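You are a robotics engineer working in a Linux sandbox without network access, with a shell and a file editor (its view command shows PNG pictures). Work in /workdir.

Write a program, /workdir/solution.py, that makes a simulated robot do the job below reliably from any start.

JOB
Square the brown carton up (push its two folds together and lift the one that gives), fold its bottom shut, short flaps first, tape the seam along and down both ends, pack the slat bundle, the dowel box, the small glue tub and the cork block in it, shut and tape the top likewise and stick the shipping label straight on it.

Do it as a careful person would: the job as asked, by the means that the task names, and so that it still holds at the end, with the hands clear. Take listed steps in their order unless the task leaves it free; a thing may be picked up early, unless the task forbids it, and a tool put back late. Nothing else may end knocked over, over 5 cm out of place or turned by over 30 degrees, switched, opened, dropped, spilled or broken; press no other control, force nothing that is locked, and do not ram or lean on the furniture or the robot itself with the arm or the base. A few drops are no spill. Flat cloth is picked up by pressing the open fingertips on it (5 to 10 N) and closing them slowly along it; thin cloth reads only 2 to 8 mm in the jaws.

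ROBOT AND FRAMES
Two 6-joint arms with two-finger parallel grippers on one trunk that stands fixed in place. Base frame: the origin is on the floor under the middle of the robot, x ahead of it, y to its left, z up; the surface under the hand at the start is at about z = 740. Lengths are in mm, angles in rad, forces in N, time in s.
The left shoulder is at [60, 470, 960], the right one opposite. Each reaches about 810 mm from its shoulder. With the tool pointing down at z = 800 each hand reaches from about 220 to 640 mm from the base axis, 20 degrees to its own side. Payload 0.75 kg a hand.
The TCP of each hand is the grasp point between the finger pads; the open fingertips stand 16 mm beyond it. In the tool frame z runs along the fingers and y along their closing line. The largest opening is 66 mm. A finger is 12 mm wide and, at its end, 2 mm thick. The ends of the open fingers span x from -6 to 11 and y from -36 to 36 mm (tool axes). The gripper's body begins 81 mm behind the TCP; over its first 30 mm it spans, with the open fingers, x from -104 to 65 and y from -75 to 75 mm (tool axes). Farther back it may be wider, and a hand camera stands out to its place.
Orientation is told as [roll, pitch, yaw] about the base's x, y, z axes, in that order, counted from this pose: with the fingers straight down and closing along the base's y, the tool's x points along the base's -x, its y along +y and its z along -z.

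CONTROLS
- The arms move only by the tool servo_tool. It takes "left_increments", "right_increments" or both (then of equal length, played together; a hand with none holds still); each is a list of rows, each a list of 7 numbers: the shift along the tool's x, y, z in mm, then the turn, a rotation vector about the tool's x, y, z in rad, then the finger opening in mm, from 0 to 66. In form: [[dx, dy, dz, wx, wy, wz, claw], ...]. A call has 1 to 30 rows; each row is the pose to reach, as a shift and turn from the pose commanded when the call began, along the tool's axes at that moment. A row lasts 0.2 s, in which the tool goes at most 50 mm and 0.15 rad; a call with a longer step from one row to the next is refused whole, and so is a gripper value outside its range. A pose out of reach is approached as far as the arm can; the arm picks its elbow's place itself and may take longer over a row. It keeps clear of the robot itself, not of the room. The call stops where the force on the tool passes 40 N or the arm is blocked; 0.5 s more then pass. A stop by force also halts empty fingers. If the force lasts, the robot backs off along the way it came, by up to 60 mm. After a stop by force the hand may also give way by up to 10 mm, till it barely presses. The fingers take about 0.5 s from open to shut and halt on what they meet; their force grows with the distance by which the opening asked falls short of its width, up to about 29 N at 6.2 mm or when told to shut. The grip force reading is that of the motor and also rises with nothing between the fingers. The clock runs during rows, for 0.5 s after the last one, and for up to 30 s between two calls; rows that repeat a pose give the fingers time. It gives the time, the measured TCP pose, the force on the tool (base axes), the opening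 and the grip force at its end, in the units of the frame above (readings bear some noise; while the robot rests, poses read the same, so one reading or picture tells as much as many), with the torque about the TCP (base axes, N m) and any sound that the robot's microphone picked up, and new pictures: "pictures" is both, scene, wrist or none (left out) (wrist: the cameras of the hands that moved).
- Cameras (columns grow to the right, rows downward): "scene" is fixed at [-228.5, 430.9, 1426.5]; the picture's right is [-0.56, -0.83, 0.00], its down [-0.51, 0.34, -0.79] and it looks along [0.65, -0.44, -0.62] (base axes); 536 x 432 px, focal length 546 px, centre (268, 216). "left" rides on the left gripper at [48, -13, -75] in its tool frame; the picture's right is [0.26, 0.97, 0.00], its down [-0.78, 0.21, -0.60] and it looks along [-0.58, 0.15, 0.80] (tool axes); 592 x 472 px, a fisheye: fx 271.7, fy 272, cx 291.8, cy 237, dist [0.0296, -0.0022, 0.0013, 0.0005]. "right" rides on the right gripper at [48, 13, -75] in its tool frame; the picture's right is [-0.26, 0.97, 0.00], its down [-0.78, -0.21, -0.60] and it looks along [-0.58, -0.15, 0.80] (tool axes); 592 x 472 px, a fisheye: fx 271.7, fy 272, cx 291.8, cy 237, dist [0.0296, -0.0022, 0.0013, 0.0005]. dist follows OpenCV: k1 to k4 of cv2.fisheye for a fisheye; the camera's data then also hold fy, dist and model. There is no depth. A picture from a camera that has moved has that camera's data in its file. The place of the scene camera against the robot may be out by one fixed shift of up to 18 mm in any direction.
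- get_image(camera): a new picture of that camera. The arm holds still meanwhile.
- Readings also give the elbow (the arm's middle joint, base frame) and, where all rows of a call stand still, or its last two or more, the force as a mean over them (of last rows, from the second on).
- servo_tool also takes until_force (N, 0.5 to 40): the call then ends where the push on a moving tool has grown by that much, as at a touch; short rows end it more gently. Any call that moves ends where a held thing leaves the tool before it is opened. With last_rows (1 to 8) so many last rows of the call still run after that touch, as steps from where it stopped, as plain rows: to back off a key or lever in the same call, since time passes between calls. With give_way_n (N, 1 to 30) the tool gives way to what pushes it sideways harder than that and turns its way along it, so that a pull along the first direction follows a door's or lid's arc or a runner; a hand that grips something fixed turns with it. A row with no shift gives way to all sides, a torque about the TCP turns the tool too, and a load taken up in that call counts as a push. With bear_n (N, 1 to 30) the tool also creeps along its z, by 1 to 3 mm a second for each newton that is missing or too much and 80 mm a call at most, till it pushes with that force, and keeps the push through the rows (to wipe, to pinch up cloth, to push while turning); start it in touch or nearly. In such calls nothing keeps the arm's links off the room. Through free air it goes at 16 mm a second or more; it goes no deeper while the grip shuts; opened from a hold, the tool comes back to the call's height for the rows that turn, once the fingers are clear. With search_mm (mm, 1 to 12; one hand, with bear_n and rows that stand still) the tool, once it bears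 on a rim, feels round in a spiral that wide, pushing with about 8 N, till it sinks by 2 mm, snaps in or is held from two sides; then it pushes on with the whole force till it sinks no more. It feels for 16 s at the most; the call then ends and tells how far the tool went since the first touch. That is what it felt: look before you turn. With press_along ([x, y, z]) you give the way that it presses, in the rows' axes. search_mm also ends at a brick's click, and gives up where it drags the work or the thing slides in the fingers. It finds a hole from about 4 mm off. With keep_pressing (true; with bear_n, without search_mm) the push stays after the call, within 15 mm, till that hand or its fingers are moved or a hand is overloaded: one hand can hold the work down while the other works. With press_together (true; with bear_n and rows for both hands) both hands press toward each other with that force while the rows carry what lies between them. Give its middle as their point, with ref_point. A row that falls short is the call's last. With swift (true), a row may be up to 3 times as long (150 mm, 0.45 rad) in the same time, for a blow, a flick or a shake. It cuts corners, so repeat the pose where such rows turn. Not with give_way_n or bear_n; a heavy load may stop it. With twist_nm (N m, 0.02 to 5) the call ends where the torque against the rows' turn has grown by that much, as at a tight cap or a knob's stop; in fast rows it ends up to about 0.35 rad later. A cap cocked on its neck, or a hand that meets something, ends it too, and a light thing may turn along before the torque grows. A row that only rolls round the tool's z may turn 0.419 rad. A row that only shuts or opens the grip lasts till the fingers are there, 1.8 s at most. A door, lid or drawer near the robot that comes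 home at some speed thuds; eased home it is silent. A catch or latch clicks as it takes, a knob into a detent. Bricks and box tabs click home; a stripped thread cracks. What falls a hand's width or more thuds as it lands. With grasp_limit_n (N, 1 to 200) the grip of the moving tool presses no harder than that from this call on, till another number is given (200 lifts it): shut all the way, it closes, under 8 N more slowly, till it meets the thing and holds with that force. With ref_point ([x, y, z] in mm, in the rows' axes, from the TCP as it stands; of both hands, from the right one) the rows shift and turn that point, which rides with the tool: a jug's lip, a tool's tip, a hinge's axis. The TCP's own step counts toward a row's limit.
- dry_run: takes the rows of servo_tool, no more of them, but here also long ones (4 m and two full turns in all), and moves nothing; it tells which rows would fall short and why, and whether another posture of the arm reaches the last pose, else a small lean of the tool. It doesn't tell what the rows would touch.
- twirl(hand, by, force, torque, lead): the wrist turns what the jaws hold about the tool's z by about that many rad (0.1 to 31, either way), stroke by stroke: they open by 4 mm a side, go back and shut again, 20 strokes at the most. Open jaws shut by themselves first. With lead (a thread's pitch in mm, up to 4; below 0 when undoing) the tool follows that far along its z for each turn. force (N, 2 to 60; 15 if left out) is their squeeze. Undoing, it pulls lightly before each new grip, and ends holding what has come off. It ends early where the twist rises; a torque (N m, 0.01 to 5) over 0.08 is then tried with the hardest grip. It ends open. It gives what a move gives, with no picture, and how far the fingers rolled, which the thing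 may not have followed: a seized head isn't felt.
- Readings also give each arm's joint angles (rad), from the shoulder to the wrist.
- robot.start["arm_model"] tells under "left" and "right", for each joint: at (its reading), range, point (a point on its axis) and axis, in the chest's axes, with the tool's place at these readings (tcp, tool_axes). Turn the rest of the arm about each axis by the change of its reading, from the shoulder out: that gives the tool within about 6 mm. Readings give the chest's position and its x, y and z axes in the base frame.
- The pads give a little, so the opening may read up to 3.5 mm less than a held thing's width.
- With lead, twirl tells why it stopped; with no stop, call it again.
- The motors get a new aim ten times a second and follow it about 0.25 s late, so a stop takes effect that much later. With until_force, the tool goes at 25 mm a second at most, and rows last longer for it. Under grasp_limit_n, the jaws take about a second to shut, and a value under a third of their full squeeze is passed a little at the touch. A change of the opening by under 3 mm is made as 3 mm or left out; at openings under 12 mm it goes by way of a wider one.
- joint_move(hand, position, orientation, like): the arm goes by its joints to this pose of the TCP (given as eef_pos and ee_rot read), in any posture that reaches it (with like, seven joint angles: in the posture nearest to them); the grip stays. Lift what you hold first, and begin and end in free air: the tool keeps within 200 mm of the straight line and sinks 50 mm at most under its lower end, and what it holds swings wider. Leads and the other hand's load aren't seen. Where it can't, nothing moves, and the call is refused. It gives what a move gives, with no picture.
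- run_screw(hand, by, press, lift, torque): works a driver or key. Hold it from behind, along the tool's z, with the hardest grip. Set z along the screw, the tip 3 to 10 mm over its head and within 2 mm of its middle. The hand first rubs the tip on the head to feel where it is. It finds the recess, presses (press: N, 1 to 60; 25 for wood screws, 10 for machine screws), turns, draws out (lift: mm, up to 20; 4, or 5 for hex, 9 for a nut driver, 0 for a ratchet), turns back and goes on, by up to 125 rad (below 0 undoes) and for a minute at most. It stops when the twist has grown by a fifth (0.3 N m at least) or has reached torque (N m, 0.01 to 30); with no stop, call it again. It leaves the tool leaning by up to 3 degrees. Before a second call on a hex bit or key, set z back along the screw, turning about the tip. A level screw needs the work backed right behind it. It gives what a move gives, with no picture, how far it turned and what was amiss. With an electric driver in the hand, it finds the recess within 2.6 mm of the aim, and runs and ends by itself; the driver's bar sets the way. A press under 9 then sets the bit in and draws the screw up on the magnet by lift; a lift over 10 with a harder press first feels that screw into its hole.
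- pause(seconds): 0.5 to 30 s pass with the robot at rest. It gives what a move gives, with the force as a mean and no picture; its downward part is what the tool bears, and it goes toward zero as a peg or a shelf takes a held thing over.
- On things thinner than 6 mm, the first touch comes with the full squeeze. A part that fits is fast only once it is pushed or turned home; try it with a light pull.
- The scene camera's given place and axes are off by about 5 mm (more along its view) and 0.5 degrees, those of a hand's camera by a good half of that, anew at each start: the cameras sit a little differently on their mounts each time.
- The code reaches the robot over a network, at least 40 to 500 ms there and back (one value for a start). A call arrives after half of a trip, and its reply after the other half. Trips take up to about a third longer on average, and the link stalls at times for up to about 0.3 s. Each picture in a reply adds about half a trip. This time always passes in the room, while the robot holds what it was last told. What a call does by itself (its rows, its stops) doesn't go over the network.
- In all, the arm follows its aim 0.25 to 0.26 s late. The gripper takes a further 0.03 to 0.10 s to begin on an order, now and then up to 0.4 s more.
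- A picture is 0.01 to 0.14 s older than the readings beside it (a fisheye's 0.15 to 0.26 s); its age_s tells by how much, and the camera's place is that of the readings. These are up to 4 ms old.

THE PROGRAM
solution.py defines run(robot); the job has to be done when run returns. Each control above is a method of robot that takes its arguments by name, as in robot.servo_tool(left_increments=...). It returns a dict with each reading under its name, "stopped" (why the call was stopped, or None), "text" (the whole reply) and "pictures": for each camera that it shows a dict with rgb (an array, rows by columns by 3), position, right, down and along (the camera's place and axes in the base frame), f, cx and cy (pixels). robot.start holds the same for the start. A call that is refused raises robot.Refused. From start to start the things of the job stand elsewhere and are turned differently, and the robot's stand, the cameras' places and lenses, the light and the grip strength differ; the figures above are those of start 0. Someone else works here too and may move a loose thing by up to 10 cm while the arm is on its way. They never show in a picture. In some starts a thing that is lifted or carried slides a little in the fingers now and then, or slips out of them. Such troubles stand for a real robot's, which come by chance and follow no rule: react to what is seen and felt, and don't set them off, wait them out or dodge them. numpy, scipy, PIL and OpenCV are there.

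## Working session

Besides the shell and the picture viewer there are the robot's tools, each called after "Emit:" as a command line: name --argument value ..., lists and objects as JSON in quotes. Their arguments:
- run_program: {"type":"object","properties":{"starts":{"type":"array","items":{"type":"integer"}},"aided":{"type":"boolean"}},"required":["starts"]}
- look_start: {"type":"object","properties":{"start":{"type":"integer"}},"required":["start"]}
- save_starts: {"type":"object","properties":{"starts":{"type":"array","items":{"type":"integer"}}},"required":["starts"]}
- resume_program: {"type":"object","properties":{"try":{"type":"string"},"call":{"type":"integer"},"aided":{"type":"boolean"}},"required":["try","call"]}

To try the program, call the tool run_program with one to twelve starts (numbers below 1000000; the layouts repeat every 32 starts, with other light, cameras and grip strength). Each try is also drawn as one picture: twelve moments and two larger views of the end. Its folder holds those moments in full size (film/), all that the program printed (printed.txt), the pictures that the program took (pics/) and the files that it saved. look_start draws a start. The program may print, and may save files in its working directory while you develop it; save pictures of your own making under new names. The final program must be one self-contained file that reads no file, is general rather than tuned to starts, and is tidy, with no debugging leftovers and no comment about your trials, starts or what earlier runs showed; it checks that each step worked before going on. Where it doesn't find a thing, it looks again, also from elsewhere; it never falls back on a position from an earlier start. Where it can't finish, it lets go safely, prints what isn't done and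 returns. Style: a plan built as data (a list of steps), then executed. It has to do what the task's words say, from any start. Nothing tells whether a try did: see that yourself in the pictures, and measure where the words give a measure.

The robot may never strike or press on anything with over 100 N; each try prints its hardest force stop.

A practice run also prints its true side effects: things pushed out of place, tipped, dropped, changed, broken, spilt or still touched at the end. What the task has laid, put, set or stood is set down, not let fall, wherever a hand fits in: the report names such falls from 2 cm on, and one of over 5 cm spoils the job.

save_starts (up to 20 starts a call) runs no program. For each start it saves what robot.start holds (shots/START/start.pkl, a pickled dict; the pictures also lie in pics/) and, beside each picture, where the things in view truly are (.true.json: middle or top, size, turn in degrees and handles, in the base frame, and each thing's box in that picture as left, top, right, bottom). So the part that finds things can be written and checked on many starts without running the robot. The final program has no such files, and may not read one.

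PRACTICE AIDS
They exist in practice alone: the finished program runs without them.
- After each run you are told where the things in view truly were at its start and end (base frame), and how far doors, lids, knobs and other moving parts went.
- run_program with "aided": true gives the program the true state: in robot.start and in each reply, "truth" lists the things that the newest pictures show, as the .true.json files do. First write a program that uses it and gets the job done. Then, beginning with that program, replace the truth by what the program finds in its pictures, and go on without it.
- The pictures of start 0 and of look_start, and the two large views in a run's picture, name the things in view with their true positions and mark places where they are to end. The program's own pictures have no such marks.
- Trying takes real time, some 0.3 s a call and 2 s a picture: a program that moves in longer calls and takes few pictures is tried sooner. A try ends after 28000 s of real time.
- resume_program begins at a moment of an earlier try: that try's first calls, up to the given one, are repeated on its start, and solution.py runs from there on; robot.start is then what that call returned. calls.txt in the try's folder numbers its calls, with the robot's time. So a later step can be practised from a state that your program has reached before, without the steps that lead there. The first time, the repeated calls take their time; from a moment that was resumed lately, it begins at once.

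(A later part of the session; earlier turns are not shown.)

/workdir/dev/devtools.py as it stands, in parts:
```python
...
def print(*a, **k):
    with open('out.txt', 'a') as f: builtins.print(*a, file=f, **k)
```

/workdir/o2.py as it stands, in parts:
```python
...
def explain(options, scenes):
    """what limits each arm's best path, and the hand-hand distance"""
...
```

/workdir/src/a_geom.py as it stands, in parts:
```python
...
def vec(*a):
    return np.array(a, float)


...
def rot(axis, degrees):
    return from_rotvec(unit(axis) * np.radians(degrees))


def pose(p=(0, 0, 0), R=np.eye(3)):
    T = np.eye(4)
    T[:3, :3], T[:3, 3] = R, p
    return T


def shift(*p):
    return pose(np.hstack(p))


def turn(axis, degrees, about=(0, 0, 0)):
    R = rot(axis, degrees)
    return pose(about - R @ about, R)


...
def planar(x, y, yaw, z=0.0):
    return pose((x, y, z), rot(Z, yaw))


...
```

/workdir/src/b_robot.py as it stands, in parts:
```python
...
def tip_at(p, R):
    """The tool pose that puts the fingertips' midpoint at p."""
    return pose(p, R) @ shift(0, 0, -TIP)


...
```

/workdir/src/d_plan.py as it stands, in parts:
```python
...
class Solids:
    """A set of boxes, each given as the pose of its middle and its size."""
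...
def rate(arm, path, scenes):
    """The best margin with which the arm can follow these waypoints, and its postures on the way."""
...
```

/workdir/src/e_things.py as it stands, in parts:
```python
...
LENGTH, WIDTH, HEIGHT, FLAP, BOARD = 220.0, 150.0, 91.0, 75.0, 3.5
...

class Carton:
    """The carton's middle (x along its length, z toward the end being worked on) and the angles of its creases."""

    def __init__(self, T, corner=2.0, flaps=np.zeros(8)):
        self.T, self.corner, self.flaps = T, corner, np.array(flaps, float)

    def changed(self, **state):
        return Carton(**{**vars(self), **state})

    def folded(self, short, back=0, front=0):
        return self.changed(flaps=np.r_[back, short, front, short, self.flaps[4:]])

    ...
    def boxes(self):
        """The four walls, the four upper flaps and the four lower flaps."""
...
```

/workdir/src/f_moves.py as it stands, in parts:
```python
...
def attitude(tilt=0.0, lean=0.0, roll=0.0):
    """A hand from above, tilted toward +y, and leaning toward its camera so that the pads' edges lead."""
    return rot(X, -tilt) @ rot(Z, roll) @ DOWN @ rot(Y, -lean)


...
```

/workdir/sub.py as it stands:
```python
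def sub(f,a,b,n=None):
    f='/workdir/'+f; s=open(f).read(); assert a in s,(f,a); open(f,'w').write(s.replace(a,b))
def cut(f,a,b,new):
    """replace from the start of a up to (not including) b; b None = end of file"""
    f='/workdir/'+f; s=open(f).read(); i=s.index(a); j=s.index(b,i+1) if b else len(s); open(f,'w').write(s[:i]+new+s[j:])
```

```bash
cd /workdir; python3 - <<'EOF'
from sub import *
sub('src/e_things.py','''

class Carton:''','''SIZES = dict(slat=vec(140, 46, 30), dowel=vec(85, 52, 34), tub=vec(55, 55, 34), cork=vec(90, 50, 28),
             gun=vec(307, 125, 58))


def box_balls(size):
    """Balls that roughly fill a box."""
    radius = size.min() / 2
    rows = [np.linspace(radius - side / 2, side / 2 - radius, int(side / radius)) for side in size]
    return np.array([(*p, radius + 2) for p in itertools.product(*rows)])


class Carton:''')
open('src/f_moves.py','a').write('''

def top_hold(name, lean, offset=0.0):
    """The tool pose, in an item's axes, that holds it by its sides."""
    return tip_at((offset, 0, SIZES[name][2] / 2 - 15), attitude(0, lean))


def grasp_paths(name, T, lean, offset=0.0):
    """Ways down to an item; the hand may come a little askew, since the item then turns into the grip."""
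    paths = []
    skews = sorted(itertools.product((0, 8, -8, 16, -16), (0, 10, -10)), key=lambda skew: np.hypot(*skew))
    for (tilt, yaw), side in itertools.product(skews, range(0, 360, 30 if name == "tub" else 180)):
        hold = T @ turn(Z, side) @ pose((offset, 0, 0), rot(Z, yaw) @ rot(X, tilt)) @ top_hold(name, lean)
        paths.append([(shift(0, 0, height) @ hold, 66.0) for height in (75, 28, 0)])
    return paths


def stow_path(carton, name, column, row, below, offset):
    """The way down into the carton; the hand tilts inward so that its rail clears the short flap."""
    spot = carton.T @ shift(column, -row, BOARD * 1.5 - HEIGHT / 2 + below + SIZES[name][2] / 2 + 5)
    hold = spot @ turn(Y, -column / 5.5) @ turn(Z, -90) @ top_hold(name, 25, offset)
    return [(shift(0, 0, height) @ hold, 0.0) for height in np.linspace(185 - below, 0, 6)]
''')
EOF
cat > /tmp/t.py <<'EOF'
from o2 import *
P=[('slat',-42,0,0,36),('dowel',42,26,0,10),('tub',-42,36,30,0),('cork',42,26,34,10)]
for yaw in (-20,0,20):
  for x in (390,420):
    o=[]
    for y in (0,40,80,120):
        c=Carton(planar(x,y,yaw,789),90); S=Solids(c.folded(0).changed(flaps=[0]*4+[90]*4).boxes())
        o.append(' '.join('%2d'%max(-9,rate(LA,stow_path(c,*p),[S])[0]) for p in P))
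    print(yaw,x,' | '.join(o))
c=Carton(planar(400,100,10,789),90,[0]*4+[90]*4)
for p in P: explain({LA:[stow_path(c,*p)]},[Solids(c.boxes())])
EOF
./py /tmp/t.py
```

```text
-20 390  0  3  5  5 |  0  3  6  5 |  0  3  6  5 |  0  3  6  5
-20 420  0 -9  5 -9 |  0  3  6  5 |  0  3  6  5 |  0  3  6  5
0 390  0  3  6  5 |  0  3  6  5 |  0  3  5  5 |  0  3  5  5
0 420  0  3  5  5 |  0  3  6  5 |  0  3  6  5 |  0  3  6  5
20 390  0  3  5  5 |  0  3  5  5 |  0  2  5  5 |  0  2  5  5
20 420  0  3  5  5 |  0  3  5  5 |  0  2  5  5 |  0  2  5  5
left [0]
  ease [34, 37, 41, 38, 34, 29]
  dist [93, 58, 25, 9, 5, -1]
left [3]
  ease [49, 43, 37, 31, 26, 21]
  dist [97, 62, 28, 9, 6, 3]
left [6]
  ease [56, 51, 46, 42, 37, 33]
  dist [97, 67, 38, 14, 9, 5]
left [5]
  ease [48, 43, 38, 33, 29, 25]
  dist [91, 62, 35, 12, 9, 5]
```

```bash
cd /workdir && ls && wc -l src/* dev/*
```

```text
__pycache__
cal1.py
cal2.py
cal3.py
cal4.py
design.py
design2.py
design3.py
dev
dry.py
id1.py
mk.sh
mont.py
o.sh
o2.py
off.py
out.sh
pics
py
runs
shots
solution.py
src
start0
sub.py
v
   117 src/a_geom.py
   259 src/b_robot.py
   114 src/c_view.py
   148 src/d_plan.py
    61 src/e_things.py
   148 src/f_moves.py
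   168 src/h_job.py
    86 dev/base.py
    88 dev/devtools.py
    21 dev/e1.py
    13 dev/e2.py
    33 dev/e3.py
    72 dev/kin.py
    59 dev/stubs.py
    73 dev/x0.py
    26 dev/x1.py
    36 dev/x1_square.py
    32 dev/x1_squeeze.py
    26 dev/x1_stand.py
    36 dev/x2.py
    83 dev/x3.py
    64 dev/x3_tape.py
    27 dev/x4.py
    27 dev/x4_long.py
    54 dev/x5.py
    54 dev/x5_tape.py
    27 dev/x6.py
     1 dev/y1.py
  1953 total
```

```bash
cd /workdir && cat src/a_geom.py src/b_robot.py
```

```text
"""Squares up, tapes, packs, shuts and labels a carton with two arms.

Lengths are in mm and all poses are 4 x 4 matrices in the robot's base frame.
"""
import itertools
import re

import cv2
import numpy as np
from scipy.optimize import least_squares

X, Y, Z = np.eye(3)
DOWN = np.diag([-1.0, 1.0, -1.0])


class Failure(Exception):
    """A step cannot be completed."""


# ---------------------------------------------------------------- geometry

def vec(*a):
    return np.array(a, float)


def norm(v):
    return np.linalg.norm(v, axis=-1)


def unit(v):
    v = np.asarray(v, float)
    return v / np.maximum(norm(v), 1e-12)[..., None]


def wrap(a, period=2 * np.pi):
    return (a + period / 2) % period - period / 2


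def cosd(a):
    return np.cos(np.radians(a))


def sind(a):
    return np.sin(np.radians(a))


def from_rotvec(w):
    return cv2.Rodrigues(np.asarray(w, float))[0]


def rotvec(R):
    return cv2.Rodrigues(np.ascontiguousarray(R[:3, :3]))[0].ravel()


def rot(axis, degrees):
    return from_rotvec(unit(axis) * np.radians(degrees))


def pose(p=(0, 0, 0), R=np.eye(3)):
    T = np.eye(4)
    T[:3, :3], T[:3, 3] = R, p
    return T


def shift(*p):
    return pose(np.hstack(p))


def turn(axis, degrees, about=(0, 0, 0)):
    R = rot(axis, degrees)
    return pose(about - R @ about, R)


def nudge(x):
    """A small motion: three shifts in mm and three turns in degrees."""
    return pose(x[:3], from_rotvec(np.radians(x[3:6])))


def inv(T):
    return pose(-T[:3, :3].T @ T[:3, 3], T[:3, :3].T)


def apply(T, P):
    return np.asarray(P, float) @ T[:3, :3].T + T[:3, 3]


def blend(A, B, t):
    w = rotvec(A[:3, :3].T @ B[:3, :3])
    return pose(A[:3, 3] + t * (B[:3, 3] - A[:3, 3]), A[:3, :3] @ from_rotvec(w * t))


def gap(A, B):
    """Distance and angle (degrees) between two poses."""
    return norm(A[:3, 3] - B[:3, 3]), np.degrees(norm(rotvec(inv(A) @ B)))


def axes(z, x=None, y=None):
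    """The rotation with this z axis whose x (or y) axis is nearest to the one given."""
    z = unit(z)
    y = unit(np.cross(z, x)) if y is None else unit(np.cross(z, np.cross(y, z)))
    return np.c_[np.cross(y, z), y, z]


def heading(v):
    return np.degrees(np.arctan2(v[1], v[0]))


def planar(x, y, yaw, z=0.0):
    return pose((x, y, z), rot(Z, yaw))


def padded(lists):
    """The lists, brought to one length by repeating their last entries."""
    lists = list(map(list, lists))
    return [entries + entries[-1:] * (max(map(len, lists)) - len(entries)) for entries in lists]


# ---------------------------------------------------------------- robot

TIP = 16.0


def tip_at(p, R):
    """The tool pose that puts the fingertips' midpoint at p."""
    return pose(p, R) @ shift(0, 0, -TIP)


class Arm:
    """Kinematics, calibration and the commanded and measured state of one arm."""

    JOINTS = [0, 1, 3, 4, 5, 6]
    SAG = vec(0.7, 0.15, 0.165, 0.7, 0.45, 3.0)  # degrees per N m
    FRICTION = vec(0.29, 0.15, 0.34, 0.11, 0.03, 0.22)  # degrees
    LOAD_FRICTION = vec(0, 0.075, 0.035, 0, 0.15, 0)  # degrees per N m

    def __init__(self, name, start):
        self.name, self.side = name, 1 if name == "left" else -1
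        model = start["arm_model"][name]
        at, points, dirs, self.limits = (np.array(model[k], float)[self.JOINTS]
                                         for k in ("at", "point", "axis", "range"))
        self.shoulder = points[1] + np.round(start["chest position"])
        upper = points[2] - points[1]
        self.upper, self.fore = norm(upper), norm(points[4] - points[2])
        self.hand = norm(model["tcp"] - points[4])
        self.crank = np.arctan2(upper @ np.cross(dirs[1], Z), upper[2]) - at[1]
        s = np.sign(dirs[0, 2])
        self.signs = vec(s, 1, 1, s, 1, s)
        self.offset = np.zeros(6)
        self.trim = np.zeros(6)
        self.read(start)
        self.mount = inv(self.reading) @ camera_pose(start["pictures"][name])
        self.mount_error = np.eye(4)
        self.load, self.cargo = (0.0, vec(0, 0, 0)), np.zeros((0, 4))
        self.opening = float(np.clip(self.width, 0, 66))
        self.resync()

    def read(self, reply):
        get = lambda key: np.array(reply[f"{self.name}_{key}"], float)
        roll, pitch, yaw = np.degrees(get("ee_rot"))
        self.reading = pose(get("eef_pos"), rot(Z, yaw) @ rot(Y, pitch) @ rot(X, roll) @ DOWN)
        self.joints = get("joint angles")[self.JOINTS]
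        self.force, self.torque = get("contact_force"), get("ft_torque")
        self.width, self.squeeze = float(get("width")), float(get("gripper_force"))

    def resync(self):
        """Takes the place where the arm is as the place where it is meant to be."""
        self.q, self.aim = self.joints + self.offset, self.now
        self.trim, self.drag, self.sent = np.zeros(6), np.zeros(6), self.q
        self.command, self.synced = self.reading, False
        self.push = np.zeros(3)

    def motor_pose(self, q):
        """The pose to ask for so that, sagging and dragging, the joints come to q."""
        T, points, dirs = self.chain(q)
        masses = ((1, 0.8, 0.3 * points[1] + 0.7 * points[2]), (2, 0.73, 0.37 * points[2] + 0.63 * points[4]),
                  (5, 0.7, apply(T, (-10, 0, -110))), (5, self.load[0], apply(T, self.load[1])))
        weight = np.zeros(6)
        for last, kg, centre in masses:
            lever = (centre - points)[:last + 1]
            weight[:last + 1] += 0.00981 * kg * (lever[:, 0] * dirs[:last + 1, 1] - lever[:, 1] * dirs[:last + 1, 0])
        weight -= 0.001 * (np.cross(apply(T, Z * TIP) - points, self.push) * dirs).sum(1)
        q = q + self.trim
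        self.drag, self.sent = np.clip(self.drag + (q - self.sent) / 0.001, -1, 1), q
        friction = (self.FRICTION + self.LOAD_FRICTION * abs(weight)) * self.drag
        return self.fk(q - self.offset + np.radians(friction - self.SAG * weight))

    def corrected(self, reading, joints, offset):
        return self.fk(joints + offset) @ inv(self.fk(joints)) @ reading

    @property
    def now(self):
        return self.corrected(self.reading, self.joints, self.offset)

    def chain(self, q):
        """The tool pose, a point on each joint's axis and these axes."""
        R, p, points, dirs = np.eye(3), self.shoulder, [], []
        links = (0 * Z, self.upper * vec(np.sin(self.crank), 0, np.cos(self.crank)),
                 0 * Z, self.fore * Z, 0 * Z, self.hand * Z)
        for angle, sign, about_z, link in zip(q * self.signs, self.signs, (1, 0, 0, 1, 0, 1), links):
            c, s = np.cos(angle), np.sin(angle)
            points.append(p)
            dirs.append(R[:, 1 + about_z] * sign)
            R = R @ (((c, -s, 0), (s, c, 0), (0, 0, 1)) if about_z else ((c, 0, s), (0, 1, 0), (-s, 0, c)))
            p = p + R @ link
        return pose(p, R), np.array(points), np.array(dirs)

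    def fk(self, q):
        return self.chain(q)[0]

    def jacobian(self, q):
        T, points, dirs = self.chain(q)
        return T, np.r_[np.cross(dirs, T[:3, 3] - points).T, dirs.T]

    def slack(self, q):
        """How far (rad) the nearest joint is from its limit."""
        return min((q - self.offset - self.limits[:, 0]).min(), (self.limits[:, 1] - q + self.offset).min())

    def postures(self, T):
        """All joint angles within the limits that reach this pose."""
        w = T[:3, 3] - T[:3, 2] * self.hand - self.shoulder
        c = (w @ w - self.upper ** 2 - self.fore ** 2) / (2 * self.upper * self.fore)
        if abs(c) > 1:
            return []
        bend, waist = np.arccos(c), np.arctan2(w[1], w[0])
        lean = np.arctan2(np.hypot(w[0], w[1]), w[2]) - np.arctan2(self.fore * np.sin(bend), self.upper + self.fore * c)
        M = (from_rotvec(Z * waist) @ from_rotvec(Y * (lean + bend))).T @ T[:3, :3]
        a, b, d = np.arctan2(M[1, 2], M[0, 2]), np.arccos(np.clip(M[2, 2], -1, 1)), np.arctan2(M[2, 1], -M[2, 0])
        found = [vec(waist, lean - self.crank, bend + self.crank, *wrist) * self.signs
                 for wrist in ((a, b, d), (wrap(a + np.pi), -b, wrap(d + np.pi)))]
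        return [q for q in found if self.slack(q) > 0]

    def follow(self, T, q):
        """The joint angles for a pose close to that of q."""
        weights = vec(1, 1, 1, 200, 200, 200)
        for _ in range(30):
            at, J = self.jacobian(q)
            miss = np.r_[T[:3, 3] - at[:3, 3], rotvec(T[:3, :3] @ at[:3, :3].T)] * weights
            if norm(miss) < 0.2:
                break
            J = J * weights[:, None]
            q = q + np.linalg.solve(J.T @ J + 30 * np.eye(6), J.T @ miss)
        if norm(miss) > 3 or self.slack(q) < 0:
            raise Failure(f"the {self.name} hand cannot reach {T[:3, 3].round()} {q.round(2)}")
        return q

    def line(self, q, T, steps):
        qs, start = [q], self.fk(q)
        for t in steps:
            qs.append(self.follow(blend(start, T, t), qs[-1]))
        return qs


class Robot:
    """Moves both arms to true poses and takes pictures whose cameras are placed truly."""

    def __init__(self, link):
        self.link, self.heard = link, ""
        self.left, self.right = Arm("left", link.start), Arm("right", link.start)
        self.arms = (self.left, self.right)
        self.scene_pose = camera_pose(link.start["pictures"]["scene"])

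    def other(self, arm):
        return self.right if arm is self.left else self.left

    def call(self, control, **arguments):
        reply = getattr(self.link, control)(**arguments)
        self.heard += "".join(line for line in reply["text"].splitlines() if line.startswith("heard"))
        if "left_eef_pos" in reply:
            for arm in self.arms:
                arm.read(reply)
        return reply

    def look(self, arm=None):
        name = arm.name if arm else "scene"
        picture = self.call("get_image", camera=name)["pictures"][name]
        if arm is None:
            return View(picture, self.scene_pose)
        return View(picture, arm.corrected(camera_pose(picture), arm.joints, arm.offset) @ arm.mount_error, arm)

    def stop_of(self, reply):
        """Raises if a call was stopped, unless only a flap left the gap between the fingers of an empty hand."""
        stopped = reply["stopped"] or ("out of reach" if "out of reach" in reply["text"] else "")
        if stopped and not any(f"({arm.name} hand): the held thing" in stopped for arm in self.arms if not arm.load[0]):
            for arm in self.arms:
                arm.resync()
            raise Failure(stopped)
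        return stopped

    def jump(self, arm, q):
        """Moves by an absolute order, after which the commanded pose is known exactly."""
        arm.trim = np.zeros(6)
        T = arm.motor_pose(q)
        R = T[:3, :3] @ DOWN
        angles = vec(np.arctan2(R[2, 1], R[2, 2]), -np.arcsin(R[2, 0]), np.arctan2(R[1, 0], R[0, 0]))
        reply = self.call("joint_move", hand=arm.name, position=T[:3, 3].tolist(), orientation=angles.tolist(),
                          like=np.insert(q, 2, 0).tolist())
        arm.command, arm.q, arm.aim, arm.synced = T, q, arm.fk(q), True
        if self.stop_of(reply):
            for each in (self.other(arm), arm):
                self.jump(each, each.q)

    def play(self, tracks, **options):
        """Runs rows of (joint angles, opening, push) for one or both arms."""
        tracks = dict(zip(tracks, padded(tracks.values())))
        while any(tracks.values()):
            arguments, ends, done = dict(options), {}, 30
            for arm, rows in tracks.items():
                increments = arguments[arm.name + "_increments"] = []
                for arm.q, arm.opening, arm.push in rows[:done]:
                    ends[arm] = arm.motor_pose(arm.q)
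                    step = inv(arm.command) @ ends[arm]
                    increments.append([*step[:3, 3].tolist(), *rotvec(step).tolist(), float(arm.opening)])
            reply = self.call("servo_tool", **arguments)
            for arm in tracks:
                arm.command, arm.aim = ends[arm], arm.fk(arm.q)
            if self.stop_of(reply):
                row = re.search(r"row (\d+)", reply["stopped"])
                done = max(min(int(row[1]) if row else done, len(increments)) - 1, 0)
                for arm, rows in tracks.items():
                    arm.q, arm.opening, arm.push = rows[done]
                for arm in self.arms:
                    self.jump(arm, arm.q)
            tracks = {arm: rows[done:] for arm, rows in tracks.items()}

    def move(self, paths, step=30.0, hold=0, **options):
        """Moves along straight lines through waypoints: a pose, an opening, a push (N) or a tuple of these."""
        tracks = {arm: [(arm.q, arm.opening, arm.push)] for arm in paths}
        for waypoints in zip(*padded(paths.values())):
            legs, n = {}, 1
            for arm, waypoint in zip(paths, waypoints):
                q, opening, push = tracks[arm][-1]
                goal = [opening, push, arm.fk(q)]
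                for part in waypoint if isinstance(waypoint, tuple) else (waypoint,):
                    goal[np.ndim(part)] = part
                lengths = vec(*gap(arm.fk(q), goal[2]), norm(goal[1] - push)) / (step, min(6.0, step / 2), 3)
                legs[arm], n = goal, max(n, int(np.ceil(lengths.max() - 0.05)))
            while True:
                steps = np.arange(1, n + 1) / n
                qs = {arm: arm.line(tracks[arm][-1][0], goal[2], steps) for arm, goal in legs.items()}
                if n > 100 or max(abs(np.diff(q, axis=0)).max() for q in qs.values()) < 0.2:
                    break
                n *= 2
            for arm, (opening, push, _) in legs.items():
                before = tracks[arm][-1][2]
                tracks[arm] += [(q, opening, before + t * (push - before)) for q, t in zip(qs[arm][1:], steps)]
        return self.play({arm: rows[1:] + rows[-1:] * hold for arm, rows in tracks.items()}, **options)

    def go(self, arm, *waypoints, **options):
        return self.move({arm: waypoints}, **options)

    def swing(self, routes, hold=0, step=34.0):
        """Moves by the joints through lists of joint angles."""
        tracks = {}
        for arm, route in routes.items():
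            rows, q = [], arm.q
            for goal in route:
                samples = [arm.fk(q + (goal - q) * t) for t in np.linspace(0, 1, 11)]
                worst = np.max([gap(a, b) for a, b in zip(samples, samples[1:])], axis=0) * 10
                n = int(max(worst[0] / step, worst[1] / 6.0, abs(goal - q).max() / 0.14)) + 1
                rows += [(q + (goal - q) * i / n, arm.opening, arm.push) for i in range(1, n + 1)]
                q = goal
            tracks[arm] = rows + rows[-1:] * hold
        return self.play(tracks)

    def settle(self, *arms, within=1.5):
        """Trims the commands until the soft joints hold the tools where they are meant to be."""
        for _ in range(4):
            off = [arm for arm in arms if max(gap(arm.now, arm.aim) / vec(1, 0.7)) > within]
            if not off:
                break
            for arm in off:
                miss = arm.q - arm.follow(arm.now, arm.q)
                arm.trim = np.clip(arm.trim + miss, -0.06, 0.06)
            self.play({arm: [(arm.q, arm.opening, arm.push)] * 2 for arm in off})
```

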